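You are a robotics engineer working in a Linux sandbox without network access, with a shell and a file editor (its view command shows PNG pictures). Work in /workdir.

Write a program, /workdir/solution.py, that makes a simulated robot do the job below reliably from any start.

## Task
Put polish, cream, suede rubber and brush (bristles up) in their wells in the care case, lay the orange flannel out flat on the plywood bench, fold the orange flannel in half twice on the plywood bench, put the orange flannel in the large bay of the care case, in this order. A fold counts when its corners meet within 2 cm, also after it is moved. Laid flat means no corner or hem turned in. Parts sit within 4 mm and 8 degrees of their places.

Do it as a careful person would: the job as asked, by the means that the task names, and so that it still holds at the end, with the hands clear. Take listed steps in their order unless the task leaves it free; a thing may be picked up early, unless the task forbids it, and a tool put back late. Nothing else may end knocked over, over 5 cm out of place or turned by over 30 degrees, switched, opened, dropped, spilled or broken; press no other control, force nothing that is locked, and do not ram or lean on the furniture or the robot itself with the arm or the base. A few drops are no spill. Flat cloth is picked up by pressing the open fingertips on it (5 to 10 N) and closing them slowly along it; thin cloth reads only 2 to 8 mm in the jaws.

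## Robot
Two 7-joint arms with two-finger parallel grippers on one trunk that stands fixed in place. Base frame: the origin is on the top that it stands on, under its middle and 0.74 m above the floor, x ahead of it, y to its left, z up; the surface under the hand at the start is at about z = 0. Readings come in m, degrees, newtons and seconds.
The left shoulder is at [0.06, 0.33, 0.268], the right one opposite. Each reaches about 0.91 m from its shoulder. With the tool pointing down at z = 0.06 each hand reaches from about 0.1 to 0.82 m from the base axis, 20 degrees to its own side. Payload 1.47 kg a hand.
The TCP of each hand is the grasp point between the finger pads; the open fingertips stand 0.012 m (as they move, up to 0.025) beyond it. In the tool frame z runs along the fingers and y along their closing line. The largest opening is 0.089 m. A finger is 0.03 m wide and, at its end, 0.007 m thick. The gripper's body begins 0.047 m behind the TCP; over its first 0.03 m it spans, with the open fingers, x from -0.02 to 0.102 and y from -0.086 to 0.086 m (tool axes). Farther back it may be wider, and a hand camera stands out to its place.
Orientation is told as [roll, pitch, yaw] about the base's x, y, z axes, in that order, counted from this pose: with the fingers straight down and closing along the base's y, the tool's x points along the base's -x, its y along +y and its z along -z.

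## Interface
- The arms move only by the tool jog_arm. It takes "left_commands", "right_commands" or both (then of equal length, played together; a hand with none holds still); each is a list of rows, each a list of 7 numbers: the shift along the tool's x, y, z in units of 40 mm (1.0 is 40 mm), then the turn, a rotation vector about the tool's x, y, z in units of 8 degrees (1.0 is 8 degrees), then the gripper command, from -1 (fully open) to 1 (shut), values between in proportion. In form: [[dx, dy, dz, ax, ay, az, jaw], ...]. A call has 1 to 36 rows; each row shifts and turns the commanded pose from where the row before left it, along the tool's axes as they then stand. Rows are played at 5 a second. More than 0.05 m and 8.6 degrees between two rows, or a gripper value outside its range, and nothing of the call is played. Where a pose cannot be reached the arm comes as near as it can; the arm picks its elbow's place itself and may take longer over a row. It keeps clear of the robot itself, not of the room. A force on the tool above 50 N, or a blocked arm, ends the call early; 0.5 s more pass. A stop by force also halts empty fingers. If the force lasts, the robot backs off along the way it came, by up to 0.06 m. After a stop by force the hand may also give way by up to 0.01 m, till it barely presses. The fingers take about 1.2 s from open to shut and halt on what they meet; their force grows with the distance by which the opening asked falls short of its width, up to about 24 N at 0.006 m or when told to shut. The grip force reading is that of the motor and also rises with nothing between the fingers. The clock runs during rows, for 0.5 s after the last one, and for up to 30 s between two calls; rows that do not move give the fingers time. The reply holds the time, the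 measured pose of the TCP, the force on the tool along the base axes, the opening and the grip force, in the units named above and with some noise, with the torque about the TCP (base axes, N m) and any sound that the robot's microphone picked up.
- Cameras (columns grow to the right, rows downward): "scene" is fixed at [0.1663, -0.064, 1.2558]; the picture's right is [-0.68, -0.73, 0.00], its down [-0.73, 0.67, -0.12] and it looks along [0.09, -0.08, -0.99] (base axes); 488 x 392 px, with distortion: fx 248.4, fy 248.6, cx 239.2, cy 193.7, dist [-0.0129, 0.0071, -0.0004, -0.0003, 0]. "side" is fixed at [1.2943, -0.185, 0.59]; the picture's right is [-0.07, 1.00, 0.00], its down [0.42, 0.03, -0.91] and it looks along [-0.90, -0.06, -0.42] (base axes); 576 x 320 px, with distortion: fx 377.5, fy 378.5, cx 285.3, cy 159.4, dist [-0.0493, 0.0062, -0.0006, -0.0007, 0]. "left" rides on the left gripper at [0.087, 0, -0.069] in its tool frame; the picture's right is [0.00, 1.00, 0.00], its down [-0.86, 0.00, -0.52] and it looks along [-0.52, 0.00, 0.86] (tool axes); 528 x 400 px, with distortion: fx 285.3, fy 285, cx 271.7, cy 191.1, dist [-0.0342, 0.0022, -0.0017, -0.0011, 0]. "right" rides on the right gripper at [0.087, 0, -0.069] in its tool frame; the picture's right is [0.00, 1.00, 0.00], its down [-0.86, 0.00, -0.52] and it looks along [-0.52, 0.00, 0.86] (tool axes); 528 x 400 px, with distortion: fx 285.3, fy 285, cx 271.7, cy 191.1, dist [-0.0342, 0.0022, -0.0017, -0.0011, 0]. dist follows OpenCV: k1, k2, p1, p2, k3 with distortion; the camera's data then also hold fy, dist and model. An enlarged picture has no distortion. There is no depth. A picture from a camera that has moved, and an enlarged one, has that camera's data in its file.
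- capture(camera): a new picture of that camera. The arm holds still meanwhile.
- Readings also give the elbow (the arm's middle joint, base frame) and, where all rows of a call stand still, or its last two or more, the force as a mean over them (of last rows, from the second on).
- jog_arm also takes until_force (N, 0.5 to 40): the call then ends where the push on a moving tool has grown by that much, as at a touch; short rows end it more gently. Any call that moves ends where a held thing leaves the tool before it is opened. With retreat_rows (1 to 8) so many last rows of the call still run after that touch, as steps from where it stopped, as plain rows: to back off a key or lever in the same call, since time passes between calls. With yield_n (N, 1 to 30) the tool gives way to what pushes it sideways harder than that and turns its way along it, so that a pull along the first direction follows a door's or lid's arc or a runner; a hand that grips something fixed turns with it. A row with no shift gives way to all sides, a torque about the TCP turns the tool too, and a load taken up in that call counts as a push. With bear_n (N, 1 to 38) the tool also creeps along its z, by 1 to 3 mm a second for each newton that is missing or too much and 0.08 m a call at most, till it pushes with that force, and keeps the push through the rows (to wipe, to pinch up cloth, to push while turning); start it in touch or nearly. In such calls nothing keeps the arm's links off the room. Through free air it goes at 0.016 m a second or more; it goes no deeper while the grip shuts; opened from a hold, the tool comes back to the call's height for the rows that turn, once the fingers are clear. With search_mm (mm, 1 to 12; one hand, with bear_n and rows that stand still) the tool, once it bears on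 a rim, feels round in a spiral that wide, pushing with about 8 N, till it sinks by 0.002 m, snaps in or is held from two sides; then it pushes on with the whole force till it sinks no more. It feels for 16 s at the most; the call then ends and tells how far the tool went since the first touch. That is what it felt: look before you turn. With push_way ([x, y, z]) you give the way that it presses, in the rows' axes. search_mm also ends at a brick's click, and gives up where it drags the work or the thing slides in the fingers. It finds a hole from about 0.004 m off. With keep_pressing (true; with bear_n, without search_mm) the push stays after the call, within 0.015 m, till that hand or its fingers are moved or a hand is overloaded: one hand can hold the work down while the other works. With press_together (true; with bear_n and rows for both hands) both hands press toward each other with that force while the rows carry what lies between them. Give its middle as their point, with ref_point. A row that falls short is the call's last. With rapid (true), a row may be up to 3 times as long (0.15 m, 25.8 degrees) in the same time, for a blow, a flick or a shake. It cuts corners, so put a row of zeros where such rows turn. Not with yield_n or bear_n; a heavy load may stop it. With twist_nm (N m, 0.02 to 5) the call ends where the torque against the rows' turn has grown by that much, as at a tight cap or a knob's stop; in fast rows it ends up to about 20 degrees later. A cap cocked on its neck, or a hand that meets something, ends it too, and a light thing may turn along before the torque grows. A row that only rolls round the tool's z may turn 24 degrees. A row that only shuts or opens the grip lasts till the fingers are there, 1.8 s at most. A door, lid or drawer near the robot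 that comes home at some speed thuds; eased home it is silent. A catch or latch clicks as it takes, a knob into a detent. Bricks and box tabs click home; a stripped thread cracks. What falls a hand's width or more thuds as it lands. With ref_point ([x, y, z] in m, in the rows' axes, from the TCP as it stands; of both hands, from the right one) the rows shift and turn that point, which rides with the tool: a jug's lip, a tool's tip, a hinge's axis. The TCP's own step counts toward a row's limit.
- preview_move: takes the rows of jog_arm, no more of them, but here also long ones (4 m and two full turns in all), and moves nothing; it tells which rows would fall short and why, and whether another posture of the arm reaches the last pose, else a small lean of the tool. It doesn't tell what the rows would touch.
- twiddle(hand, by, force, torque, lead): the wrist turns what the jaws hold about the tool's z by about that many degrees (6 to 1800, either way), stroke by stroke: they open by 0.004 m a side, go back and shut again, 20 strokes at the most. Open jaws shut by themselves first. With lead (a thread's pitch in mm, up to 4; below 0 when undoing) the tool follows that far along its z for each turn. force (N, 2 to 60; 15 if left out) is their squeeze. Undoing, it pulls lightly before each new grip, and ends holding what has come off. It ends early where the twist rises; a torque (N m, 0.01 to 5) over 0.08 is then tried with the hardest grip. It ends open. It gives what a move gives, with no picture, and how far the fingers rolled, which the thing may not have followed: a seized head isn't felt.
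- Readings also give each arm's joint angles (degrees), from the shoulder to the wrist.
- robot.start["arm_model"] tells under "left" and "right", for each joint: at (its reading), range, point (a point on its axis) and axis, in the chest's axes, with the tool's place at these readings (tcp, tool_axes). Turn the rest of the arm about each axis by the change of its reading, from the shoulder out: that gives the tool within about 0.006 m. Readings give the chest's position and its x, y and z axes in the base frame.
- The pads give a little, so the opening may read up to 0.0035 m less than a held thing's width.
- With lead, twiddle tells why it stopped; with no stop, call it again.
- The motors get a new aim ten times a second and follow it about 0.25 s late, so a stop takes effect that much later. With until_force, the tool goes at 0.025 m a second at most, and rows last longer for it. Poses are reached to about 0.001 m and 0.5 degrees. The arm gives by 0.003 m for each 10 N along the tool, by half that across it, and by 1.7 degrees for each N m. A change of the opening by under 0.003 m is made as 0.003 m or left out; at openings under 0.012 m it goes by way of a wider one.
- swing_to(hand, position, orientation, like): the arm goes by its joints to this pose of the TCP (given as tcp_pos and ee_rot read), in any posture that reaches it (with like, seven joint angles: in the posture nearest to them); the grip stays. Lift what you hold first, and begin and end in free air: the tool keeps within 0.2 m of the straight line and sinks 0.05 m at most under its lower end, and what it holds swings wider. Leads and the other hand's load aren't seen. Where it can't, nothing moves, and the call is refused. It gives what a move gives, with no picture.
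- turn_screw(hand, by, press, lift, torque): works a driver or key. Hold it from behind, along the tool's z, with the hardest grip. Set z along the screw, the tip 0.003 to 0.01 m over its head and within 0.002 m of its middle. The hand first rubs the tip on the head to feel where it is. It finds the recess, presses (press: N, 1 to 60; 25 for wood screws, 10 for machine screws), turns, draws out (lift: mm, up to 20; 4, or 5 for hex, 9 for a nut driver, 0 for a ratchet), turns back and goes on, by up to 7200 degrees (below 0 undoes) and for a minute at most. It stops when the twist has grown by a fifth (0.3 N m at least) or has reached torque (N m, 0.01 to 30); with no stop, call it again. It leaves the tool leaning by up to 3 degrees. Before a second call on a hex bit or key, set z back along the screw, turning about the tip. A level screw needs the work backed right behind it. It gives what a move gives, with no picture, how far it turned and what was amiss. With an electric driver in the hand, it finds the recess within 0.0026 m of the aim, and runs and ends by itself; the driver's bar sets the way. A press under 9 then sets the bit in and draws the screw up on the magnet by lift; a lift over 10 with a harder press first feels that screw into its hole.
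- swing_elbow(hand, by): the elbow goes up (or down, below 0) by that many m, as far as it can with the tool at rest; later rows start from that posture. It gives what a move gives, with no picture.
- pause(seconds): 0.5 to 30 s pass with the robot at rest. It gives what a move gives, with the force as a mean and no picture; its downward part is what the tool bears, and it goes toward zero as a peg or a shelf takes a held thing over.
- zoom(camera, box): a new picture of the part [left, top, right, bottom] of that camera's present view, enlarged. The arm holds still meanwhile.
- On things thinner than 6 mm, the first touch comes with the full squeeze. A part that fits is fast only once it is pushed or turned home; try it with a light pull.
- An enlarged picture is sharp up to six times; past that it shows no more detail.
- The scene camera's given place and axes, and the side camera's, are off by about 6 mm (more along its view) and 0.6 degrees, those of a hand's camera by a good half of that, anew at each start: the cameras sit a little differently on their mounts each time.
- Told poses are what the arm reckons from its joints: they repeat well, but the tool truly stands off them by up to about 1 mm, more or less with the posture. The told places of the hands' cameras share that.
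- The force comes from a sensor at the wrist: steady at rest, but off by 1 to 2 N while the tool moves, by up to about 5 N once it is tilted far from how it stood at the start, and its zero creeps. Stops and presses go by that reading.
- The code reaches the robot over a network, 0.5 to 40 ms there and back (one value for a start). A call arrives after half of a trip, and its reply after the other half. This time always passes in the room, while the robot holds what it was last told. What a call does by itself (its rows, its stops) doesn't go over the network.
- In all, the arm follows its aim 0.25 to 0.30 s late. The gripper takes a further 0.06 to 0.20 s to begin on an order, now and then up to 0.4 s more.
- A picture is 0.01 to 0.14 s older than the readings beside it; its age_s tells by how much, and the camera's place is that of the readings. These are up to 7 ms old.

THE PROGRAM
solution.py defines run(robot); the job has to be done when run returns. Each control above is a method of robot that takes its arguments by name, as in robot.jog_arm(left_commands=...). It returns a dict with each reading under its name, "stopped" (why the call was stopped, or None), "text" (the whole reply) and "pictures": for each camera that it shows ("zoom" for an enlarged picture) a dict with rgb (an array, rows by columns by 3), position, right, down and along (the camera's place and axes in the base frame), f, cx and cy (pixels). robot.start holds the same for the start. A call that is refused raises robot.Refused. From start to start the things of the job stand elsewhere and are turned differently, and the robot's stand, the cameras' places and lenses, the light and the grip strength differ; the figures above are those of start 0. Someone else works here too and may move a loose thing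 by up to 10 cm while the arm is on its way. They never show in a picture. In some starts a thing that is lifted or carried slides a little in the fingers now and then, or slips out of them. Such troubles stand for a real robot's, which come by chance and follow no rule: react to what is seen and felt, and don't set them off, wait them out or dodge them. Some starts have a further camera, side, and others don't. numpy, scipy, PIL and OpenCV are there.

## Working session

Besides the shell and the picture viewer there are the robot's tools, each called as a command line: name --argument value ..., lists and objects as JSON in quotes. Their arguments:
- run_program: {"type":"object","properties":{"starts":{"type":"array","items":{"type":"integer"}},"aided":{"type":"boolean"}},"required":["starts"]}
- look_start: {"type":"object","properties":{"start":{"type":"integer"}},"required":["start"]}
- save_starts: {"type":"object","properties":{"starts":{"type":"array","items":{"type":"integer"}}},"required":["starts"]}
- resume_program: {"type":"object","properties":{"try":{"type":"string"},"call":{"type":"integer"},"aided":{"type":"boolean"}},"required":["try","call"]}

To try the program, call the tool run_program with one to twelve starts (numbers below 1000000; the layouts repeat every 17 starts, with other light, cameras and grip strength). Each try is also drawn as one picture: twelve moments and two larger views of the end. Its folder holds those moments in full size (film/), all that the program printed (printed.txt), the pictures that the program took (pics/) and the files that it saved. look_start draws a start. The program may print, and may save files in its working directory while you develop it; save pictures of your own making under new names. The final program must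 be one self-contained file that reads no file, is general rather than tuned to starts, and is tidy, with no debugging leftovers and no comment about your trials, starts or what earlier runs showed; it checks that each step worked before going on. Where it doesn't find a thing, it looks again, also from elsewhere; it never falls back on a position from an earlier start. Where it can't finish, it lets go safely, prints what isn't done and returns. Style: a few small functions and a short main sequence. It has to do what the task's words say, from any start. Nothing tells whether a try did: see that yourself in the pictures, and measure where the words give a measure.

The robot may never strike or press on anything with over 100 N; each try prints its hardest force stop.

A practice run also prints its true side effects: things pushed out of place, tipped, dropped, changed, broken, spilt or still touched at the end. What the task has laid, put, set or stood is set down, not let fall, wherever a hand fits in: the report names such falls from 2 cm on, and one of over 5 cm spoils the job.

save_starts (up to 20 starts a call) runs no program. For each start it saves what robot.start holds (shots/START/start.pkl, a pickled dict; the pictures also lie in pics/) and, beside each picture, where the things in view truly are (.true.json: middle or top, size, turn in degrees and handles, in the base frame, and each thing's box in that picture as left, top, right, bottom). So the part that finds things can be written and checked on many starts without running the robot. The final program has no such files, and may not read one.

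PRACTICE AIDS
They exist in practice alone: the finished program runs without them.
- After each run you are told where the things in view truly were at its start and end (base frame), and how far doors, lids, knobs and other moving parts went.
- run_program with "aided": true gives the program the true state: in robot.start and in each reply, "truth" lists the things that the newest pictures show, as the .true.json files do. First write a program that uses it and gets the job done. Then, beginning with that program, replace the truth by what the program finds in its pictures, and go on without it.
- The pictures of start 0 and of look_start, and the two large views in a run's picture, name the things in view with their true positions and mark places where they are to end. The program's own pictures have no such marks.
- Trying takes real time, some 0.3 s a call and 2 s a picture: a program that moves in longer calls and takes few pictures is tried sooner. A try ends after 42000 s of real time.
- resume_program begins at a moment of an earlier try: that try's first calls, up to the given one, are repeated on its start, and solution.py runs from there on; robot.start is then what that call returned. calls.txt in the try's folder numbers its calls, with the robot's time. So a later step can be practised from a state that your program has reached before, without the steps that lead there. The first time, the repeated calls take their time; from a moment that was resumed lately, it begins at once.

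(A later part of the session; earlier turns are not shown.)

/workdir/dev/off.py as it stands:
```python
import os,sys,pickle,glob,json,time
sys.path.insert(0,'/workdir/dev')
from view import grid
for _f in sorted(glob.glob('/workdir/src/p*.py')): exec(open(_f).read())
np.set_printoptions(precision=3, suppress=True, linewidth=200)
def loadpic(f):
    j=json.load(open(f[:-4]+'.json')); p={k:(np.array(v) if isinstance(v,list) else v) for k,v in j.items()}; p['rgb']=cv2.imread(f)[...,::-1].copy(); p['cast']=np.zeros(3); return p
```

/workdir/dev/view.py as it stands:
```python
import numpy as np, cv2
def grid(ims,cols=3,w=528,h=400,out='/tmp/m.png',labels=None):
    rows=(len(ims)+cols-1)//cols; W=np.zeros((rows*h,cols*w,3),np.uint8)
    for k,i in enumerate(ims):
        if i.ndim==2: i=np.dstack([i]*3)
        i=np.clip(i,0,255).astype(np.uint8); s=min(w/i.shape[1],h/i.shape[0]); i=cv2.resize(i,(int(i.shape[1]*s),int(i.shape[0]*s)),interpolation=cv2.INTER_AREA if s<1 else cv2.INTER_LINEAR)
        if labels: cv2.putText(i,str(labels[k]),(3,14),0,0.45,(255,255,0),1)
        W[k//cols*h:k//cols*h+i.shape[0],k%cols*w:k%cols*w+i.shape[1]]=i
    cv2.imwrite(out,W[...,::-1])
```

```bash
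cd /workdir && cat src/p5*.py; cat src/p4*.py
```

```text
# ---------------------------------------------------------------- seeing the flannel and the bench

FLANNEL = 0.295  # its side
PITCH = 0.001  # of its maps
SHAPES = [([289, 288], [312, 308], 14), ([289, 138], [313, 156], 14), ([142, 139], [164, 160], 14)]  # box and dent, mm
FRONT = 0.16  # from the flat flannel's middle to the bench's front edge
OUT = 45  # the way out over the bench's cut corner
Site = namedtuple("Site", "case edge place")  # the case, the cut corner's middle, the flat flannel's middle
Tip = namedtuple("Tip", "at into doubt", defaults=[0])  # the doubt is small for the cloth's own corners
Flannel = namedtuple("Flannel", "middle yaw size dent share ridge outline tips")  # dent: from its box to its outline


def on_case(points, case):
    """Which of these points lie on the case or close beside it."""
    return (np.abs((points - in_case(case, [0, -0.1], 0)) @ turn(case[2] * UP))[..., :2] < [0.12, 0.188]).all(-1)


def orange_in(picture, middle, half, case):
    """A map round `middle`: the flannel's mask (None if it is not there), and each pixel's place and steepness."""
    plan, places = from_above(picture, middle, half, PITCH)
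    rg, gb, _ = colours(plan, 0.8)
    patches = blobs(smoothed((rg > 0.31) & (~on_case(places, case) | (gb > 0.45)), 3, 5), 900)
    mask = max(patches, key=lambda patch: (gb[patch] > 0.5).sum(), default=None)
    if mask is None or (gb[mask] > 0.5).sum() < 500:
        return None, places, None
    return ndimage.binary_fill_holes(mask), places, np.clip(np.percentile(gb[mask], 85) - gb, 0, 1)


def outline_of(mask, places):
    """Points a millimetre apart round a mask, anticlockwise."""
    points = ndimage.gaussian_filter1d(places[border(mask)], 1.0, axis=0, mode="wrap")
    points = points[::int(np.sign(np.cross(points, np.roll(points, -1, 0))[:, 2].sum())) or 1]
    points = np.r_[points, points[:1]]
    along = np.r_[0, np.cumsum(norm(np.diff(points, axis=0)))]
    return np.stack([np.interp(np.arange(0, along[-1], 0.001), along, axis) for axis in points.T], 1)


def straight(points):
    """The direction of a row of points, and how far they stray from it."""
    offsets = points - points.mean(0)
    way = np.linalg.svd(offsets, full_matrices=False)[2][0]
    return way * np.sign(way @ offsets[-1]), norm(np.cross(offsets, way)).max()


def tips_of(outline, places, steepness):
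    """The outline's corners. The cloth's own are square, with straight hems, and lie level; they come first."""
    before, after = unit(outline - np.roll(outline, 14, 0)), unit(np.roll(outline, -14, 0) - outline)
    bend = np.degrees(np.arctan2(np.cross(before, after)[:, 2], (before * after).sum(1)))
    tips = []
    for i in np.flatnonzero((bend == ndimage.maximum_filter1d(bend, 29, mode="wrap")) & (bend > 45)):
        ways, strays = zip(*(straight(outline[(i + way * np.arange(4, 30)) % len(outline)]) for way in (1, -1)))
        distance = norm(places - outline[i])
        slopes = [steepness[distance <= max(reach, distance.min())].mean() / 0.1 for reach in (0.02, 0.05)]
        angle = abs(wrap(bearing(ways[0]) - bearing(ways[1])))
        doubt = norm([(angle - 90) / 15, max(strays) / 0.0015, *slopes]) ** 2
        tips.append(Tip(outline[i] * [1, 1, 0], bearing(sum(ways)), doubt))
    return sorted(tips, key=lambda tip: tip.doubt)


def ridge_of(steepness, inner):
    """How far the steepest square centimetre or two stand out from the cloth round them."""
    near, wide = (ndimage.gaussian_filter(steepness * inner, reach)[inner]
                  / ndimage.gaussian_filter(inner * 1.0, reach)[inner] for reach in (2.5, 16))
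    return np.sort(near - wide)[-150:][0]


def flannel_in(picture, middle, half, case):
    """The flannel as this picture shows it round `middle`, or None."""
    mask, places, steepness = orange_in(picture, middle, half, case)
    if mask is None:
        return None
    outline, inner = outline_of(mask, places), ndimage.binary_erosion(mask, iterations=3)
    box = (x, y), size, yaw = cv2.minAreaRect(outline[:, :2].astype("f4") * 1000)
    corners = cv2.boxPoints(box) / 1000
    rim = np.linspace(corners, np.roll(corners, 1, 0), 20).reshape(-1, 1, 2)
    return Flannel(np.array([x / 1000, y / 1000, 0]), yaw + 90 * (size[0] < size[1]), np.sort(size)[::-1] / 1000,
                   norm(rim - outline[:, :2]).min(1).max(), mask.sum() * (PITCH / FLANNEL) ** 2,
                   ridge_of(steepness, inner), outline, tips_of(outline, places[inner], steepness[inner]))


def find_flannel(arms, case, guess):
    """Looks down on the flannel, first where it should be and then all over the bench."""
    for spot in [guess, *SEARCH_SPOTS[::-1], guess]:
        for _ in range(4):
            picture = next(views(arms, spot, 0.48, 0.24, slants=(0,)), None) or next(views(arms, spot, 0.4), None)
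            flannel = picture and flannel_in(picture, spot + (0.002 + CASE_FLOOR * on_case(spot, case)) * UP, 0.3, case)
            if not flannel:
                break
            if norm(flannel.middle - spot) < 0.04:
                return flannel
            spot = flannel.middle
    raise Unfinished("the flannel was not found")


def has_shape(flannel, folds, jutting=False):
    """Whether the flannel lies as it should after so many folds, with nothing turned in. A jutting end may droop."""
    least, most, dent = SHAPES[folds]
    size, corners = flannel.size * 1000, sum(tip.doubt < 8 for tip in flannel.tips)
    fits = (size > np.subtract(least, 14 * jutting)).all() and (size < np.add(most, 4 * jutting)).all()
    smooth = flannel.dent * 1000 < dent + 8 * jutting and flannel.ridge < 0.18 + 0.07 * jutting
    return fits and smooth and (folds > 0 or corners >= 3)


def corner_of(flannel, way):
    """The flannel's outermost point on this bearing."""
    return flannel.outline[np.argmax(flannel.outline @ heading(way))] * [1, 1, 0]


def end_of(flannel, way):
    """The middle of the flannel's side that faces about this way, and the way that it does face."""
    left, right = corner_of(flannel, way + 45), corner_of(flannel, way - 45)
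    return Tip((left + right) / 2, way + wrap(bearing(left - right) - 90 - way))


def cut_corner_in(picture, middle):
    """The middle of the bench's cut far left corner and the x of its front edge; None if they are not in view."""
    plan, places = from_above(picture, middle, 0.22, PITCH)
    rg, gb, _ = colours(plan)
    wood = blobs(smoothed(rg + gb > 0.25, 5, 21), 20000)
    if not wood:
        return None
    rim = outline_of(wood[0], places)
    front, cut, left = ((rim @ heading(way)) for way in (0, OUT, 90))
    x, out, y = (np.median(far[far > far.max() - 0.006]) for far in (front, cut, left))
    length = np.sqrt(2) * (x + y) - 2 * out
    on_cut = np.count_nonzero(np.abs(cut - out) < 0.003) * 0.001
    if length < 0.1 or on_cut < 0.7 * length or max(x - middle[0], y - middle[1]) > 0.2:
        return None
    return np.array([x, y, 0]) - (length / 2 - 0.002) * heading(OUT), x


def find_site(arms, case):
    """Measures the bench's cut corner, where the flannel can be gripped by its faces, and the free place beside it."""
    for aside in ([0, 0.4], [0, 0.48], [-0.06, 0.34], [0.05, 0.44], [0, 0.56], [0, 0.3]):
        spot = np.r_[case[:2] + aside, 0]
        for picture in itertools.islice(views(arms, spot, 0.4, hands=["left"], slants=(0,)), 2):
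            if found := cut_corner_in(picture, spot):
                edge, front = found
                return Site(case, edge, np.array([front - FRONT, max(edge[1] - 0.2, case[1] + 0.245), 0]))
    raise Unfinished("the bench's corner was not found")


# ---------------------------------------------------------------- packing the parts

GRIP_HEIGHTS = {"polish": 0.0155, "cream": 0.024, "rubber": 0.0135, "brush": 0.0085}  # of the fingertips
CARRY_HEIGHT = 0.066  # of a carried part's underside
BOARD = [-0.055, -0.1, 0.34, 0.38, BOARD_TOP]  # blocks in the case's frame: middle, size, top
CASE_BLOCKS = [BOARD, [0, 0, 0.2, 0.14, INSERT_TOP], [0, -0.1, 0.21, 0.35, CASE_FLOOR],
               *([x, -0.1, 0.007, 0.35, 0.042] for x in (-0.1015, 0.1015)),
               *([0, y, 0.21, 0.007, 0.042] for y in (-0.2715, -0.0725, 0.0715))]


def solids(case, parts):
    """(middle, axes, size, is round) of all that a finger must not hit."""
    blocks = [(in_case(case, (x, y), 0), turn(case[2] * UP), np.array([long, wide, 2 * top]), False)
              for x, y, long, wide, top in CASE_BLOCKS]
    return blocks + [(middle, frame, SIZES[name], name in LIDS) for name, (middle, frame) in parts.items()]


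def clearance(p, things):
    """The least distance of the fingers, the space between them and the gripper's body from the solids and bench."""
    end, half = tip_length(p[6]), p[6] / 2
    fingers = [[x, side * (half + thick), end - back] for x in np.linspace(-0.015, 0.015, 5) for side in (-1, 1)
               for thick, back in ((0, 0), (0.007, 0), (0.007, 0.008), (0.015, 0.01), (0.016, 0.02), (0.02, 0.035))]
    body = list(itertools.product((-0.02, 0.04, 0.1), (-0.02, 0.02), [-0.047])) + [(0, -.07, -.04), (0, .07, -.04)]
    between = list(itertools.product((-0.015, 0.015), np.linspace(-half, half, 15), [end]))
    points = p[:3] + np.r_[fingers, between, body] @ axes(p).T
    least = points[:, 2].min()
    for middle, frame, size, is_round in things:
        local = np.abs((points - middle) @ frame)
        if is_round:
            local[:, :2] = np.c_[norm(local[:, :2]), np.zeros(len(local))]
        beyond = local - size / 2
        least = min(least, (norm(np.maximum(beyond, 0)) + np.minimum(beyond.max(1), 0)).min())
    return least


def closing_lines(name, frame):
    """(direction, width) of each nearly level line along which the jaws can shut on a part."""
    if name in BLOCKS:
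        return [(line, size) for line, size in zip(frame.T, SIZES[name]) if size < 0.07 and abs(line[2]) < 0.6]
    lying = 50 < tilt(frame[:, 2]) <= 125
    return [(line, SIZES[name][0]) for line in ([unit(np.cross(frame[:, 2], UP))] if lying else RING[:24:3] @ frame.T)]


def tops(name, frame, line):
    """The sides of a part that may be turned up next. One that lies upside down goes on to its side first."""
    axis = frame[:, 2]
    if name in LIDS and tilt(axis) > 125:
        return [np.cross(line, axis), np.cross(axis, line)]
    return [top for top in ([axis, -axis] if name == "rubber" else [axis]) if tilt(top) <= 125]


def grips(name, middle, frame):
    """Yields (fingertips' middle, fingers' direction, closing line, width, direction to be turned up, cost)."""
    size, lines, upturned = SIZES[name], closing_lines(name, frame), name in LIDS and tilt(frame[:, 2]) > 125
    for top, line, width in [(top, line, width) for line, width in lines for top in tops(name, frame, line)]:
        if tilt(top) <= 50:
            shifts, rolls = ((0, -0.03, 0.03), (0, -18, 18)) if name == "brush" else ([0], [0])
            leans = (0, -14, 14, -26, 26) + (-42, 42, -58, 58) * (name in LIDS)
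            for lean, shift, roll in itertools.product(leans, shifts, rolls):
                along, rolled = turn(line * lean) @ -top, turn(frame[:, 0] * roll)  # the jaws roll it as they shut
                edge = np.cross(line, along)
                higher = 0.01 * edge * np.sign(edge @ top) * min(1, abs(lean / 26)) ** 0.5 + 0.0002 * abs(roll) * top
                tip = middle + rolled @ (top * (GRIP_HEIGHTS[name] - size[2] / 2) + higher + shift * frame[:, 0])
                cost = 0.0004 * abs(lean) + 0.05 * (abs(lean) > 30) + 0.2 * abs(shift) + 0.001 * abs(roll)
                yield tip, rolled @ along, rolled @ line, width, rolled @ top, cost
            continue
        down = -unit(UP - line[2] * line)
        sunk = 0.003 if name in LIDS else min(0.003, 0.7 * size.min() - 0.02)
        if abs(line @ top) < 0.5:  # turned upright between the jaws, or nearly
            for lean, short in ((38, 0), (45, 0), (52, 0), (45, 0.35), (55, 0.35), (62, 0.35)):
                along = turn(line * np.sign(line @ np.cross(top, UP)) * lean) @ -top
                yield middle + sunk * along, along, line, width, unit(top + short * UP), short * (0.01 + 0.1 * upturned)
        elif name == "brush":  # tipped so far that it settles on its back
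            yield middle + sunk * down, down, line, width, unit(top - down), 0
        for lean in (0, -25, 25):  # only moved to where there is more room
            along = turn(line * lean) @ down
            yield middle + sunk * along, along, line, width, UP, 0.1 + 0.0004 * abs(lean)


def reaches(hand, tcp, tool, jaw, things):
    """Yields (merit, pose) for each winding of the wrist that has room for this place of the tool."""
    p = pose_of(tcp, tool, jaw)
    free = clearance(p, things)
    for yaw in wrist_yaws(hand, p[3], 360) if free > -0.006 else []:
        p = np.r_[p[:3], yaw, p[4:]]
        margin = min(room({**PARK, hand: q}) for q in (p, lifted(drawn_back(p, 0.07))))
        if margin > 0:
            yield min(margin, 0.025) + 5 * min(free, 0.004) + 10 * min(free, 0), p


def half_height(name, frame):
    upward = np.abs(frame[2]) * SIZES[name] / 2
    return upward.sum() if name in BLOCKS else norm(upward[:2]) + upward[2]


def carry_way(grip, release):
    """The poses of a low carry: straight up, across, and straight down to just above the place."""
    height = max(max(grip[2], release[2]) + 0.03, release[2] - CASE_FLOOR + CARRY_HEIGHT)
    return [np.r_[p[:2], height, p[3:6], 0] for p in (grip, release)] + [with_jaw(shifted(release, 0.015 * UP), 0)]


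def carry_plans(name, part, targets, things):
    """(hand, pose at the grip, pose at the release, width) of ways to bring a part to a target, the best first."""
    middle, frame = part
    options = [(merit - cost, hand, p, width, up) for tip, along, line, width, up, cost in grips(name, *part)
               for across, hand in itertools.product((line, -line), SIDE) for merit, p in reaches(
                   hand, tip - along * tip_length(width), np.c_[np.cross(across, along), across, along],
                   width + 0.016, things)]
    plans = []
    for merit, hand, p, width, up in sorted(options, key=lambda option: -option[0])[:60]:
        level, ends = turn(unit(np.cross(up, UP)) * tilt(up)), []
        for floor, yaw in targets:
            carry = turn((yaw - bearing(level @ frame[:, 0])) * UP) @ level
            tcp = floor + UP * half_height(name, carry @ frame) + carry @ (p[:3] - middle)
            only_moved = up is UP  # then a quarter turn gives the next grip a new chance
            ends += [(more - 0.00004 * abs(abs(q[3] - p[3]) - 90 * only_moved), q)
                     for more, q in reaches(hand, tcp, carry @ axes(p), width + 0.005, things)]
        plans += [(merit + more, hand, p, q, width) for more, q in sorted(ends, key=lambda end: -end[0])[:1]]
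        if len(plans) == 20:
            break
    return [plan[1:] for plan in sorted(plans, key=lambda plan: -plan[0])]


def approach(arms, name, plans):
    """Takes a hand up to the part for the first plan that the robot can follow through. Returns that plan."""
    for hand, grip, release, width in plans:
        way = {hand: [grip, *carry_way(grip, release), release, drawn_back(release, 0.04)]}
        if way_room(way) > 0 and arms.travel({hand: with_jaw(drawn_back(grip, 0.07), OPEN)}) and arms.can_go(way):
            return hand, grip, release, width
    raise Unfinished(f"no hand has room to move the {name}")


def back_off(arms, hand, jaw):
    """Opens the jaws to this width and draws the hand back along its fingers."""
    arms.holding.discard(hand)
    arms.move({hand: with_jaw(arms.at[hand], jaw)}, rest=1)
    arms.move({hand: drawn_back(arms.at[hand], 0.04)}, step=0.015)


def still_there(picture, name, part):
    found = outline_near(name, picture, part[0], 0.05)
    return found and np.abs(outline_misfit(name, *part, [(picture, found[0])])).mean() < 2.5


def pick(arms, hand, grip, width):
    """Goes down round a part and grips it. Backs off if the way is blocked or the width is wrong."""
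    arms.move({hand: drawn_back(grip, 0.035)}, step=0.015, rest=2)
    if arms.move({hand: grip}, step=0.01, until_force=6) or norm((arms.at[hand] - grip)[:3]) < 0.003:
        arms.move({hand: with_jaw(arms.at[hand], 0)}, rest=2)
        if -0.007 < arms.width(hand) - width < 0.0045:
            arms.holding.add(hand)
            return True
    back_off(arms, hand, max(grip[6], arms.width(hand) + 0.008))
    return False


def lower(arms, hand, release, case=None):
    """Carries the gripped part low to its place and lowers it till it stands; into a well if the case is given."""
    *across, above = carry_way(arms.at[hand], release)
    if not arms.move({hand: across}, step=0.025) or case is not None and not case_still_at(arms.picture(hand), case):
        return False
    if arms.move({hand: above}, step=0.01, until_force=5):
        arms.move({hand: with_jaw(shifted(release, -0.003 * UP), 0)}, step=0.003, until_force=4)
    if case is not None and 0.0055 < arms.at[hand][2] - release[2] < 0.014:
        arms.feel(hand, 6, 4)
    return arms.at[hand][2] - release[2] < 0.0055


def still_holds(arms, hand):
    """Gives the jaws time to shut, in case the part has slipped out."""
    arms.move({hand: arms.at[hand]}, rest=3)
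    return arms.width(hand) > 0.01


def set_down(arms, hand, grip, release, case):
    """Sets the gripped part down at its place, or else back where it was. Returns the pose at which it let go."""
    if not lower(arms, hand, release, case) and still_holds(arms, hand):
        if not lower(arms, hand, grip) and still_holds(arms, hand):
            arms.move({hand: shifted(arms.at[hand], -0.1 * UP)}, until_force=3)
    opened_at = arms.at[hand]
    back_off(arms, hand, max(arms.width(hand) + 0.006, release[6]))
    return opened_at


def is_upright(name, frame):
    return (abs(frame[2, 2]) if name == "rubber" else frame[2, 2]) > 0.995


def is_seated(name, part, case):
    middle, frame = part
    off = middle - in_case(case, WELLS[name], CASE_FLOOR + SIZES[name][2] / 2)
    askew = abs(wrap(bearing(frame[:, 0]) - case[2] - 90, 180)) if name in BLOCKS else 0
    return norm(off[:2]) < 0.0035 and abs(off[2]) < 0.004 and is_upright(name, frame) and askew < 6


def targets_for(name, frame, case):
    """(point of the floor, yaw) for a level part in its well, or for a tilted one in the large bay."""
    if is_upright(name, frame):
        yaws = (90, 270) if name in BLOCKS else range(0, 360, 15)
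        return True, [(in_case(case, WELLS[name], CASE_FLOOR), case[2] + yaw) for yaw in yaws]
    return False, [(in_case(case, np.add(BAY, [-0.01, 0.01]), CASE_FLOOR), yaw) for yaw in range(0, 360, 30)]


def slide_flannel_off(arms, parts, case):
    """Slides the flannel away if it lies so close to a part that the jaws would take it along."""
    flannel = find_flannel(arms, case, in_case(case, BESIDE_CASE, 0))
    gaps = {name: norm((flannel.outline - middle)[:, :2]) - SIZES[name][0] / 2 for name, (middle, _) in parts.items()}
    name = min(gaps, key=lambda name: gaps[name].min())
    nearest = flannel.outline[gaps[name].argmin()] * [1, 1, 0]
    ends = nearest + np.outer([0.04, 0.085], unit(flannel.middle - nearest))
    if gaps[name].min() < 0.012 and any(drag(arms, {hand: ends}, [0, 90], 0.01) for hand in SIDE):
        parts[name] = find_part(arms, name, parts, case)


def nudge(arms, hand, name, part, grip, things):
    """Slides a part by its top the way that gives this grip the most room."""
    top = part[0] + half_height(name, part[1]) * UP
    way = max(RING, key=lambda way: sum(clearance(shifted(grip, far * way), things) for far in (0.01, 0.015, 0.02)))
    drag(arms, {hand: (top, top + 0.02 * way)}, [grip[3] + 90, grip[3]], 0.01)


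def pack(arms, name, parts, case):
    """Seats a part in its well, first standing it up in the large bay if need be. Returns the case's place."""
    doubted = None
    for _ in range(12):
        part = parts[name]
        if is_seated(name, part, case) or is_seated(name, part, case := find_case(arms, case)):
            return case
        to_well, targets = targets_for(name, part[1], case)
        things = solids(case, {other: place for other, place in parts.items() if other != name})
        hand, grip, release, width = approach(arms, name, carry_plans(name, part, targets, things))
        unmoved = doubted is not None and norm(doubted - part[0]) < 0.004
        if not (unmoved or still_there(arms.picture(hand), name, part)):
            doubted = part[0]
        elif pick(arms, hand, grip, width):
            opened_at = set_down(arms, hand, grip, release, case if to_well else None)
            parts[name] = np.r_[fingertips(opened_at)[:2], 0.03], part[1]
        elif clearance(grip, things) < 0:
            nudge(arms, hand, name, part, grip, things)
        parts[name] = find_part(arms, name, parts, case)
    raise Unfinished(f"the {name} is not in its well")


def pack_parts(arms):
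    """Finds the case and the parts and seats them in the task's order. Returns the case's place."""
    case = find_case(arms)
    for hand in SIDE:
        calibrate(arms, hand, case)
    parts = {}
    for name in WELLS:
        parts[name] = find_part(arms, name, parts, case)
    slide_flannel_off(arms, parts, case)
    for name in WELLS:
        case = pack(arms, name, parts, case)
    return case
```

```bash
cd /workdir && cat src/p1*.py; cat dev/stages.py dev/stages2.py dev/r6.py dev/mk.sh dev/fin.sh
```

```text
"""Packs the boot-care case: the four parts into their wells, then the flannel is laid flat,
folded twice and put in the large bay.

A pose is [x, y, z, yaw, lean about x, lean about y, jaw opening] in metres and degrees.
Its yaw is not wrapped, so it also tells how far the wrist is wound.
"""
import itertools
from collections import namedtuple

import cv2
import numpy as np
from scipy import ndimage
from scipy.optimize import least_squares
from scipy.spatial.transform import Rotation

SIDE = {"left": 1, "right": -1}
OPEN = 0.0887
UP = np.array([0.0, 0.0, 1.0])
FINGERS_DOWN = np.diag([-1.0, 1.0, -1.0])


class Unfinished(Exception):
    """A step could not be done."""


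class Mishap(Exception):
    """A move or a grip went wrong; the step can be tried again."""


# ---------------------------------------------------------------- geometry

def norm(v):
    return np.linalg.norm(v, axis=-1)


def unit(v):
    return np.asarray(v, float) / np.maximum(norm(v), 1e-12)[..., None]


def heading(degrees):
    a = np.radians(degrees)
    return np.stack([np.cos(a), np.sin(a), 0 * a], -1)


def bearing(v):
    return np.degrees(np.arctan2(v[1], v[0]))


def wrap(angle, period=360):
    return (angle + period / 2) % period - period / 2


def turn(vector):
    """Rotation matrix of a rotation vector in degrees."""
    return cv2.Rodrigues(np.radians(np.array(vector, float)))[0]


def pose(xyz, yaw, jaw=OPEN, lean=0, toward=0):
    """The fingers point `lean` degrees off the vertical, toward that bearing."""
    return np.array([*xyz, yaw, *(lean * heading(toward - 90))[:2], jaw], float)


def axes(p):
    return turn([p[4], p[5], 0]) @ turn(p[3] * UP) @ FINGERS_DOWN


def pose_of(xyz, tool, jaw):
    hinge = np.cross(-UP, tool[:, 2])
    lean = unit(hinge) * np.degrees(np.arctan2(norm(hinge), -tool[2, 2]))
    return np.array([*xyz, bearing(turn(-lean) @ -tool[:, 0]), *lean[:2], jaw])


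def shifted(p, by):
    return np.r_[p[:3] + by, p[3:]]


def drawn_back(p, by):
    return shifted(p, -by * axes(p)[:, 2])


def with_jaw(p, jaw):
    return np.r_[p[:6], jaw]


def tip_length(jaw):
    """How far the fingertips stand beyond the TCP."""
    return np.interp(jaw, [0, .018, .036, .053, .071, OPEN], [.0248, .0256, .0249, .0226, .0189, .0124])


def fingertips(p):
    return p[:3] + axes(p)[:, 2] * tip_length(p[6])


# ---------------------------------------------------------------- room for the arms

UPPER_ARM, FOREARM = 0.2977, 0.3512
JOINT_LIMITS = np.array([[-120, -38, -175, 10, -150, 12, -168], [120, 110, 175, 176, 150, 170, 168]])  # off the wall
HAND_BALLS = np.array([
    [0, 0, .005, .022], [0, .035, -.04, .035], [0, -.035, -.04, .035], [0, .015, -.09, .045],
    [0, -.015, -.09, .045], [.091, 0, -.083, .024], [.055, 0, -.11, .015], [-.04, 0, -.103, .028],
    [0, 0, -.15, .045], [0, 0, -.2, .045], [0, 0, -.255, .058]])
POST_BALLS = np.array([[x, y, z, radius]
                       for x, y, radius, top in ((.06, .33, .06, .3), (.06, -.33, .06, .3), (0, 0, .055, .7))
                       for z in np.arange(.02, top, .04)])


def posture(hand, p):
    """The joint angles for a pose with the elbow straight up, and the places of wrist, elbow and shoulder."""
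    side, tool = SIDE[hand], axes(p)
    shoulder, along = np.array([0.06, 0.33 * side, 0.268]), tool[:, 2]
    heel = p[:3] - 0.247 * along
    forearm = unit((heel - shoulder) * [1, 1, 0]) - 0.5 * UP
    for _ in range(5):
        out = unit(forearm - forearm @ along * along)
        wrist = heel - 0.076 * out
        span, u = norm(wrist - shoulder), unit(wrist - shoulder)
        v = unit(UP - u[2] * u)
        foot = np.clip((UPPER_ARM**2 + span**2 - FOREARM**2) / (2 * span), -UPPER_ARM, UPPER_ARM)
        upper = foot * u + np.sqrt(UPPER_ARM**2 - foot**2) * v
        line = unit(wrist - shoulder - upper)
        forearm = unit(line + 0.226 * (line @ v * u - line @ u * v))
    outward, across = heading(bearing(u)), heading(bearing(u) + 90)
    guess = p[3] - bearing(heel - shoulder) - 180 * side
    joints = [-side * bearing(u), bearing([upper[2], upper @ outward]) - 10.2, 0,
              22.95 + np.degrees(np.arccos(np.clip(unit(upper) @ line, -1, 1))),
              side * bearing([along @ np.cross(across, forearm), -along @ across]),
              np.degrees(np.arccos(forearm @ along)), side * (guess + wrap(bearing(out @ tool) - guess))]
    return np.array(joints), wrist, shoulder + upper, shoulder


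def gap(a, b):
    a, b = a[..., :, None, :], b[..., None, :, :]
    return (norm(a[..., :3] - b[..., :3]) - a[..., 3] - b[..., 3]).min()


def arm_balls(hand, p):
    """Balls (x, y, z, radius) that cover hand and arm, and their margin to the joint limits, posts and bench."""
    joints, wrist, elbow, shoulder = posture(hand, p)
    arm = np.r_[np.linspace(wrist, elbow, 5), np.linspace(elbow, shoulder, 4)[1:]]
    balls = np.r_[np.c_[p[:3] + HAND_BALLS[:, :3] @ axes(p).T, HAND_BALLS[:, 3]], np.c_[arm, [0.06] * 7 + [0.125]]]
    slack = min((joints - JOINT_LIMITS[0]).min(), (JOINT_LIMITS[1] - joints).min())
    return balls, min(0.002 * slack, 0.642 - norm(wrist - shoulder), gap(balls[:-6], POST_BALLS),
                      (balls[3:, 2] - balls[3:, 3]).min())


def swept(hand, poses, parts):
    """The same along the straight lines between these poses."""
    path = [p for a, b in zip(poses, poses[1:]) for p in np.linspace(a, b, parts + 1)[1:]]
    balls, margins = zip(*(arm_balls(hand, p) for p in path))
    return np.array(balls), min(margins)


def room_of(bodies):
    """The smallest margin (m) of one or two arms, also to each other."""
    balls, margins = zip(*bodies)
    return min([*margins, *itertools.starmap(gap, itertools.combinations(balls, 2))])


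def room(poses):
    return room_of(itertools.starmap(arm_balls, poses.items()))


def way_room(way, parts=3):
    return room_of(swept(hand, poses, parts) for hand, poses in way.items())


def wrist_yaws(hand, yaw, period=180):
    """The yaws a whole number of periods from this one that the wrist may have."""
    first = (SIDE[hand] * yaw + 60) % period - 60
    return SIDE[hand] * np.arange(first, 400, period)


# ---------------------------------------------------------------- the arms

PARK = {"left": pose([0.42, 0.48, 0.22], 180), "right": pose([0.27, -0.69, 0.2], -220)}
AHEAD = {hand: pose([0.5, 0.33 * side, 0.28], 180 * side) for hand, side in SIDE.items()}
TRAVEL_HEIGHT = 0.135


def lifted(p):
    return shifted(p, UP * max(0, TRAVEL_HEIGHT - p[2]))


def row(a, b):
    """The jog_arm row from pose a to pose b."""
    tool = axes(a)
    spin = Rotation.from_matrix(tool.T @ axes(b)).as_rotvec(degrees=True)
    return np.r_[tool.T @ (b[:3] - a[:3]) / 0.04, spin / 8, np.clip(1 - 2 * b[6] / OPEN, -1, 1)].tolist()


def commands(hands, path):
    """The rows of each hand along a path of (step, hand, pose)."""
    return {hand + "_commands": [row(a, b) for a, b in zip(path[:, i], path[1:, i])] for i, hand in enumerate(hands)}


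class Arms:
    """Moves the hands through absolute poses and takes their cameras' pictures."""

    def __init__(self, robot):
        self.robot, self.last, self.at, self.holding = robot, robot.start, {}, set()
        self.mount = {hand: np.zeros(6) for hand in SIDE}
        self.cast = {hand: np.zeros(3) for hand in SIDE}
        for hand in SIDE:
            self.at[hand] = self.measured(hand, min(OPEN, self.width(hand)))

    def measured(self, hand, jaw):
        tool = Rotation.from_euler("xyz", self.last[hand + "_ee_rot"], degrees=True).as_matrix()
        p = pose_of(self.last[hand + "_tcp_pos"], tool @ FINGERS_DOWN, jaw)
        p[3] += 360 * SIDE[hand] * round((self.last[hand + "_joint angles"][6] - posture(hand, p)[0][6]) / 360)
        return p

    def width(self, hand):
        return self.last[hand + "_grip_width"]

    def force(self, hand):
        return np.array(self.last[hand + "_ft_force"])

    def path(self, way, step, degrees):
        """Both hands' poses in even steps from where they are through the poses of the way."""
        path = [np.array([self.at[hand] for hand in way])]
        for goal in np.stack([np.atleast_2d(poses) for poses in way.values()], 1):
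            change = goal - path[-1]
            count = np.ceil(max(norm(change[:, :3]).max() / step, norm(change[:, 3:6]).max() / degrees, 1))
            path += list(np.linspace(path[-1], goal, int(count) + 1)[1:])
        return path

    def can_go(self, way):
        """Whether the robot itself finds every pose of the way in reach."""
        try:
            return "every row is in reach" in self.robot.preview_move(**commands(way, np.array(self.path(way, 1, 50))))
        except self.robot.Refused:
            return False

    def move(self, way, step=0.04, rest=0, **options):
        """Goes straight through the poses given for each hand. False if the robot stopped early or fell short."""
        path = self.path(way, step, 7.5)
        path = np.array(path + [path[-1]] * rest)
        for first in range(0, len(path) - 1, 36):
            piece = path[first:first + 37]
            self.last = self.robot.jog_arm(**commands(way, piece), **options)
            stopped = self.last["stopped"]
            if stopped:
                break
        aims = dict(zip(way, piece[-1]))
        if not (stopped or options) and self.shortfall(aims) > 0.003:
            self.last = self.robot.pause(seconds=1.0)
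        for hand, aim in aims.items():
            self.at[hand] = self.measured(hand, aim[6])
        return not stopped and (bool(options) or self.shortfall(aims) < 0.025)

    def shortfall(self, aims):
        return max(norm(aim[:3] - self.last[hand + "_tcp_pos"]) for hand, aim in aims.items())

    def feel(self, hand, force, radius_mm):
        """Bears down on a rim and feels round for the hole."""
        p = self.at[hand]
        self.last = self.robot.jog_arm(**{hand + "_commands": [row(p, p)] * 3}, bear_n=force, search_mm=radius_mm,
                                       push_way=(-axes(p)[2]).tolist())
        self.at[hand] = self.measured(hand, p[6])

    def is_at(self, hand, p):
        return norm((self.at[hand] - p)[:3]) < 0.008 and norm((self.at[hand] - p)[3:6]) < 5

    def swing(self, hand, p):
        """Takes a hand through free air to a pose, with the elbow up. False if it does not get there."""
        if not self.is_at(hand, p):
            angles = Rotation.from_matrix(axes(p) @ FINGERS_DOWN).as_euler("xyz", degrees=True)
            try:
                self.last = self.robot.swing_to(hand=hand, position=p[:3].tolist(), orientation=angles.tolist(),
                                                like=posture(hand, p)[0].tolist())
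            except self.robot.Refused:
                return False
            self.at[hand] = self.measured(hand, self.at[hand][6])
        return self.is_at(hand, p)

    def park(self, hand):
        return self.swing(hand, PARK[hand]) or self.swing(hand, AHEAD[hand]) and self.swing(hand, PARK[hand])

    def travel(self, goals):
        """Takes hands up, across and down to these poses; an idle hand parks. False if they can't get there."""
        free = [hand for hand in SIDE if hand not in self.holding]
        low = {hand: lifted(self.at[hand]) for hand in free if self.at[hand][2] < TRAVEL_HEIGHT - 0.01}
        if low and not self.move(low):
            return False
        for parked in [[hand for hand in free if hand not in goals]] + [free] * (len(goals) == 2):
            if all(map(self.park, parked)) and all(self.swing(hand, lifted(p)) for hand, p in goals.items()):
                rest = {hand: p for hand, p in goals.items() if p[2] < TRAVEL_HEIGHT or p[6] != self.at[hand][6]}
                return not rest or self.can_go(rest) and self.move(rest)
        return False

    def picture(self, hand, at=None, half=0.1):
        """A picture from a hand's camera, enlarged to `half` metres round the point `at` if given."""
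        if at is None:
            picture = self.robot.capture(camera=hand)["pictures"][hand]
        else:
            tool, whole = axes(self.at[hand]), self.robot.start["pictures"].get(hand)
            whole = whole or self.picture(hand)
            seen = (at - eye(self.at[hand])) @ tool @ EYE_AXES
            middle = whole["f"] * seen[:2] / seen[2] + [whole["cx"], whole["cy"]]
            size = np.array(whole["rgb"].shape[1::-1])
            reach = size / 2 * min(1, whole["f"] * half / seen[2] / (size[1] / 2))
            middle = np.clip(middle, reach, size - reach)
            box = np.r_[middle - reach, middle + reach].round().astype(int).tolist()
            picture = self.robot.zoom(camera=hand, box=box)["pictures"]["zoom"]
        return dict(remounted(picture, self.mount[hand]), cast=self.cast[hand])


"""stages.py RUN starts... : flannel looks of unaided runs"""
exec(open('/workdir/dev/off.py').read())
out={}
for s in sys.argv[2:]:
    P=sorted(glob.glob('/workdir/runs/%s_start%s/pics/*zoom.png'%(sys.argv[1],s)),key=lambda f:int(f.split('/')[-1].split('_')[0])); L=[]; cast={}
    for f in P:
        j=json.load(open(f[:-4]+'.json'))
        if j['position'][2]<0.45: continue
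        p=loadpic(f); c=on_plane(p,np.array(p['rgb'].shape[1::-1])/2,0.002); col=colours(p); b=blobs(smoothed((col[0]>0.33)&(col[1]>0.5),3,5),500)
        if b: c=on_plane(p,np.argwhere(b[0]).mean(0)[::-1],0.02 if c[1]<-0.1 else 0.002)
        L.append((f.split('/')[-1][:-9],c,from_above(p,c,0.19,0.001)[0]['rgb'][::-1]))
    out[s]=L; print(s,len(L))
pickle.dump(out,open('/tmp/st.pkl','wb'))
exec(open('/workdir/dev/off.py').read())
S=pickle.load(open('/tmp/st.pkl','rb')); ims=[];L=[]
for s,looks in S.items():
    R=[]
    for n,c,im in looks:
        col=colours(dict(rgb=np.ascontiguousarray(im),cast=np.zeros(3))); bg=np.median(col[0][:12]); b=blobs(smoothed((col[0]>0.36)&(col[1]>0.45),3,5),500)
        if not b: R.append(('?',0,0,0)); continue
        sz=sorted(cv2.minAreaRect(np.argwhere(b[0]).astype('f4'))[1])[::-1]; fill=b[0].sum()/sz[0]/sz[1]
        R.append((('F' if sz[1]>283 else 'H' if sz[0]>275 and 130<sz[1]<162 else 'Q' if sz[0]<170 and sz[1]>130 else 'x') if fill>0.9 else 'x',*sz,fill))
    k=''.join(r[0] for r in R); print(s,k)
    i=k.rindex('F'); pick=[i,k.index('H',i),k.index('Q',i),len(k)-1]
    for j in pick: ims.append(looks[j][2]); L.append('%s %s %.0fx%.0f'%(s,looks[j][0],*R[j][1:3]))
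grid(ims,8,230,230,labels=L)
TMAX=3000
def peek(arms,tag,half=0.16):
    cam='side'
    p=arms.robot.capture(camera=cam)['pictures'][cam] if not PK else PK[0]
    PK[:]=[p]; at=fingertips(arms.at['left']); at[2]=max(0.03,at[2]/2); q=project(p,at); d=(at-p['position'])@p['along']; r=p['f']*half/d; H,W=p['rgb'].shape[:2]
    z=arms.robot.zoom(camera=cam,box=[int(max(0,q[0]-r*1.3)),int(max(0,q[1]-r)),int(min(W,q[0]+r*1.3)),int(min(H,q[1]+r))])['pictures']['zoom']
    keep(z['rgb'],'%d %s'%(len(FILM),tag)); log('#%d'%(len(FILM)-1),tag,((corners()-fingertips(arms.at['left'])*[1,1,0])@turn(45*UP)*1000).round().astype(int).tolist())
PK=[]
def fold_again(arms, site, flannel):
    hem, far = slide_to_edge(arms, site, flannel, 1, OUT + wrap(flannel.yaw - OUT, 180))
    hem, far = (Tip(end.at + LOOSE_SIDE * heading(end.into + way), end.into) for end, way in ((hem, 90), (far, -90)))
    depth = grip_faces(arms, site, hem, 0.0019)
    start, end = hem.at - depth * heading(hem.into), far.at - (depth + CREEP) * heading(far.into)
    facing = [hem.into + part * wrap(far.into + 180 - hem.into) for part in FLIP[:, 0]]
    W=[touching(start + part * (end - start) + z * UP, way + 90, 0, lean, way + 180) for (part, z, lean), way in zip(FLIP, facing)]
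    for a,b in ((0,3),(3,4),(4,5),(5,9)):
        go(arms, {"left": W[a:b]}, step=0.012); peek(arms,'flip',0.08)
    pin(arms, far.into)
    unpin(arms, far.into)
def run(robot):
    arms,site=resumed(robot)
    try:
        fold_again(arms,site,find_flannel(arms,site.case,site.edge - 0.125 * heading(OUT)))
        f=find_flannel(arms,site.case,site.edge - 0.19 * heading(OUT))
        if BAYTOO: put_in_bay(arms,site,f); find_flannel(arms,site.case,in_case(site.case,BAY,0))
    except Mishap: log('MISHAP',traceback.format_exc()[-400:]); return
BAYTOO=0
#!/bin/bash
cd /workdir; cat src/p*.py dev/dbg.py "$@" > solution.py; python -c "import ast;ast.parse(open('solution.py').read())"
#!/bin/bash
cd /workdir; cat src/p*.py > solution.py; awk 'length>120{print "LONG",NR}' solution.py
python - <<'P'
import ast,re
s=open('/workdir/solution.py').read(); t=ast.parse(s)
names={n.name for n in ast.walk(t) if isinstance(n,(ast.FunctionDef,ast.ClassDef))}|{x.id for n in t.body if isinstance(n,ast.Assign) for k in n.targets for x in ast.walk(k) if isinstance(x,ast.Name)}
print('unused',[n for n in names if len(re.findall(r'\b%s\b'%n,s))<2], len(s.splitlines()),'lines')
P
```

```bash
cd /workdir && cat dev/off.py; cat dev/dbg.py | head -120; ls runs/096_start123/pics | tail -20; tail -60 runs/096_start123/calls.txt | cut -c1-170
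```

```text
import os,sys,pickle,glob,json,time
sys.path.insert(0,'/workdir/dev')
from view import grid
for _f in sorted(glob.glob('/workdir/src/p*.py')): exec(open(_f).read())
np.set_printoptions(precision=3, suppress=True, linewidth=200)
def loadpic(f):
    j=json.load(open(f[:-4]+'.json')); p={k:(np.array(v) if isinstance(v,list) else v) for k,v in j.items()}; p['rgb']=cv2.imread(f)[...,::-1].copy(); p['cast']=np.zeros(3); return p
import builtins, pickle
np.set_printoptions(precision=4, suppress=True, linewidth=200)
_log=open('log.txt','w')
def log(*a): builtins.print(*a,file=_log,flush=True)
TRUTH={}
class Spy:
    def __init__(s,r):
        s.r=r; s.start=r.start; s.Refused=r.Refused; s.clock=0; TRUTH.update({t['name']:t for t in r.start.get('truth',[])})
    def __getattr__(s,n):
        def f(**kw):
            try: o=getattr(s.r,n)(**kw)
            except s.Refused as e: log('  REFUSED t',s.clock,n,kw.get('hand'),np.round(kw.get('position',0),2),str(e)[:160]); raise
            pass; TRUTH.update({t['name']:t for t in o.get('truth',[])}); s.clock=o.get('clock',s.clock)
            if o.get('stopped') and 'until_force' not in kw and 'search_mm' not in kw: log('  STOP t',s.clock,o['stopped'][:100],n,{k:v for k,v in kw.items() if 'commands' not in k},[o[h+'_joint angles'] for h in SIDE])
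            if n=='swing_to' and np.abs(np.array(o[kw['hand']+'_joint angles'])-kw['like']).max()>15: log('  POSTURE',kw['hand'],np.round(kw['position'],2),np.round(kw['like']),o[kw['hand']+'_joint angles'])
            return o
        return f
_move=Arms.move
def _m(s,way,*a,**kw):
    ok=_move(s,way,*a,**kw)
    for h,w in way.items():
        e=s.at[h]-np.atleast_2d(w)[-1]
        if not s.last['stopped'] and 'bear_n' not in kw and (norm(e[:3])>0.011 or norm(e[3:6])>2.5): log('  SHORT t',s.last['clock'],h,np.atleast_2d(w)[-1],e,s.last[h+'_joint angles'],s.last[h+'_ft_force'],s.last['text'][:200].split('clock')[0])
    return ok
Arms.move=_m
def traced(name,fmt):
    f=globals()[name]
    def g(*a,**k):
        r=f(*a,**k)
        try: log(name,'t=%.0f'%(ARMS[0].last['clock']),fmt(r,*a))
        except Exception as e: log(name,'fmt error',repr(e))
        return r
    globals()[name]=g
ARMS=[]
_init=Arms.__init__
def _i(s,r): _init(s,Spy(r)); ARMS.append(s)
Arms.__init__=_i
TN={'polish':'red polish tin','cream':'blue cream jar','rubber':'grey suede rubber','brush':'shoe brush'}
_on=outline_near
NF=[0]
def outline_near(name,picture,place,within):
    r=_on(name,picture,place,within)
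    if r is None: NF[0]+=1; log('  no outline',name,NF[0]); pickle.dump((name,picture,place),open('fail%d.pkl'%NF[0],'wb'))
    return r
_tr=Arms.travel
def _t(s,goals,*a):
    r=_tr(s,goals,*a)
    if not r: log('  no travel t',s.last['clock'],{h:p[:6].round(2).tolist() for h,p in goals.items()})
    return r
Arms.travel=_t
def terr(n,m):
    t=TRUTH.get(TN[n]); return ((m-t['centre'])*1e3).round(1).tolist()+[t['tilt']] if t else None
_feel=Arms.feel
def _f(s,h,*a): z=s.at[h].copy(); _feel(s,h,*a); log('  feel',((s.at[h]-z)[:3]*1e3).round(1),s.last['text'][:160].split('clock')[0].strip())
Arms.feel=_f
traced('measure_part',lambda r,a,n,p,c:(n,r and (r[0].round(3).tolist(),round(tilt(r[1][:,2])),terr(n,r[0]))))
traced('approach',lambda r,a,n,pl:'%s %s %s of %d'%(r[0],r[1][:6].round(2).tolist(),r[2][3:6].round(0),len(pl)))
traced('still_there',lambda r,p,n,pt:bool(r))
traced('case_still_at',lambda r,p,c:(r,r or pickle.dump((p,c),open('case%.0f.pkl'%ARMS[0].last['clock'],'wb'))))
traced('pick',lambda r,a,h,g,w:(r,a.width(h)))
_bo=back_off
def back_off(arms,hand,jaw): log('  release at',arms.at[hand][:3],arms.force(hand),arms.width(hand)); _bo(arms,hand,jaw)
508_zoom.json
508_zoom.png
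525_zoom.json
525_zoom.png
548_zoom.json
548_zoom.png
564_zoom.json
564_zoom.png
581_zoom.json
581_zoom.png
596_zoom.json
596_zoom.png
609_zoom.json
609_zoom.png
620_zoom.json
620_zoom.png
634_zoom.json
634_zoom.png
637_zoom.json
637_zoom.png
522 991.1 s jog_arm
523 993.9 s swing_to
524 993.9 s preview_move
525 995.2 s jog_arm
526 995.3 s zoom
527 1000.4 s swing_to
528 1000.4 s preview_move
529 1001.7 s jog_arm
530 1001.8 s preview_move
531 1005.0 s jog_arm
532 1006.8 s jog_arm
533 1008.6 s jog_arm
534 1013.4 s jog_arm
535 1014.5 s jog_arm
536 1015.6 s jog_arm
537 1017.4 s swing_to
538 1017.4 s preview_move
539 1018.8 s jog_arm
540 1018.8 s zoom
541 1022.2 s swing_to
542 1022.3 s preview_move
543 1023.6 s jog_arm
544 1023.6 s preview_move
545 1026.8 s jog_arm
546 1028.6 s jog_arm
547 1030.2 s jog_arm
548 1031.4 s jog_arm
549 1032.5 s jog_arm
550 1035.2 s swing_to
551 1035.2 s preview_move
552 1036.6 s jog_arm
553 1036.6 s zoom
554 1038.8 s swing_to
555 1038.9 s preview_move
556 1039.6 s jog_arm
557 1039.7 s preview_move
558 1041.7 s jog_arm
559 1043.2 s jog_arm
560 1046.4 s jog_arm
561 1049.8 s swing_to
562 1049.8 s preview_move
563 1051.1 s jog_arm
564 1051.2 s zoom
565 1054.5 s swing_to
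566 1060.3 s jog_arm
567 1061.8 s pause
568 1069.6 s jog_arm
569 1072.8 s jog_arm
570 1083.4 s jog_arm
571 1084.6 s jog_arm
572 1087.2 s jog_arm
573 1088.1 s jog_arm
574 1090.0 s swing_to
575 1090.0 s preview_move
576 1091.3 s jog_arm
577 1091.4 s zoom
578 1094.4 s swing_to
579 1098.0 s swing_to
580 1098.0 s zoom
581 1101.8 s swing_to
```

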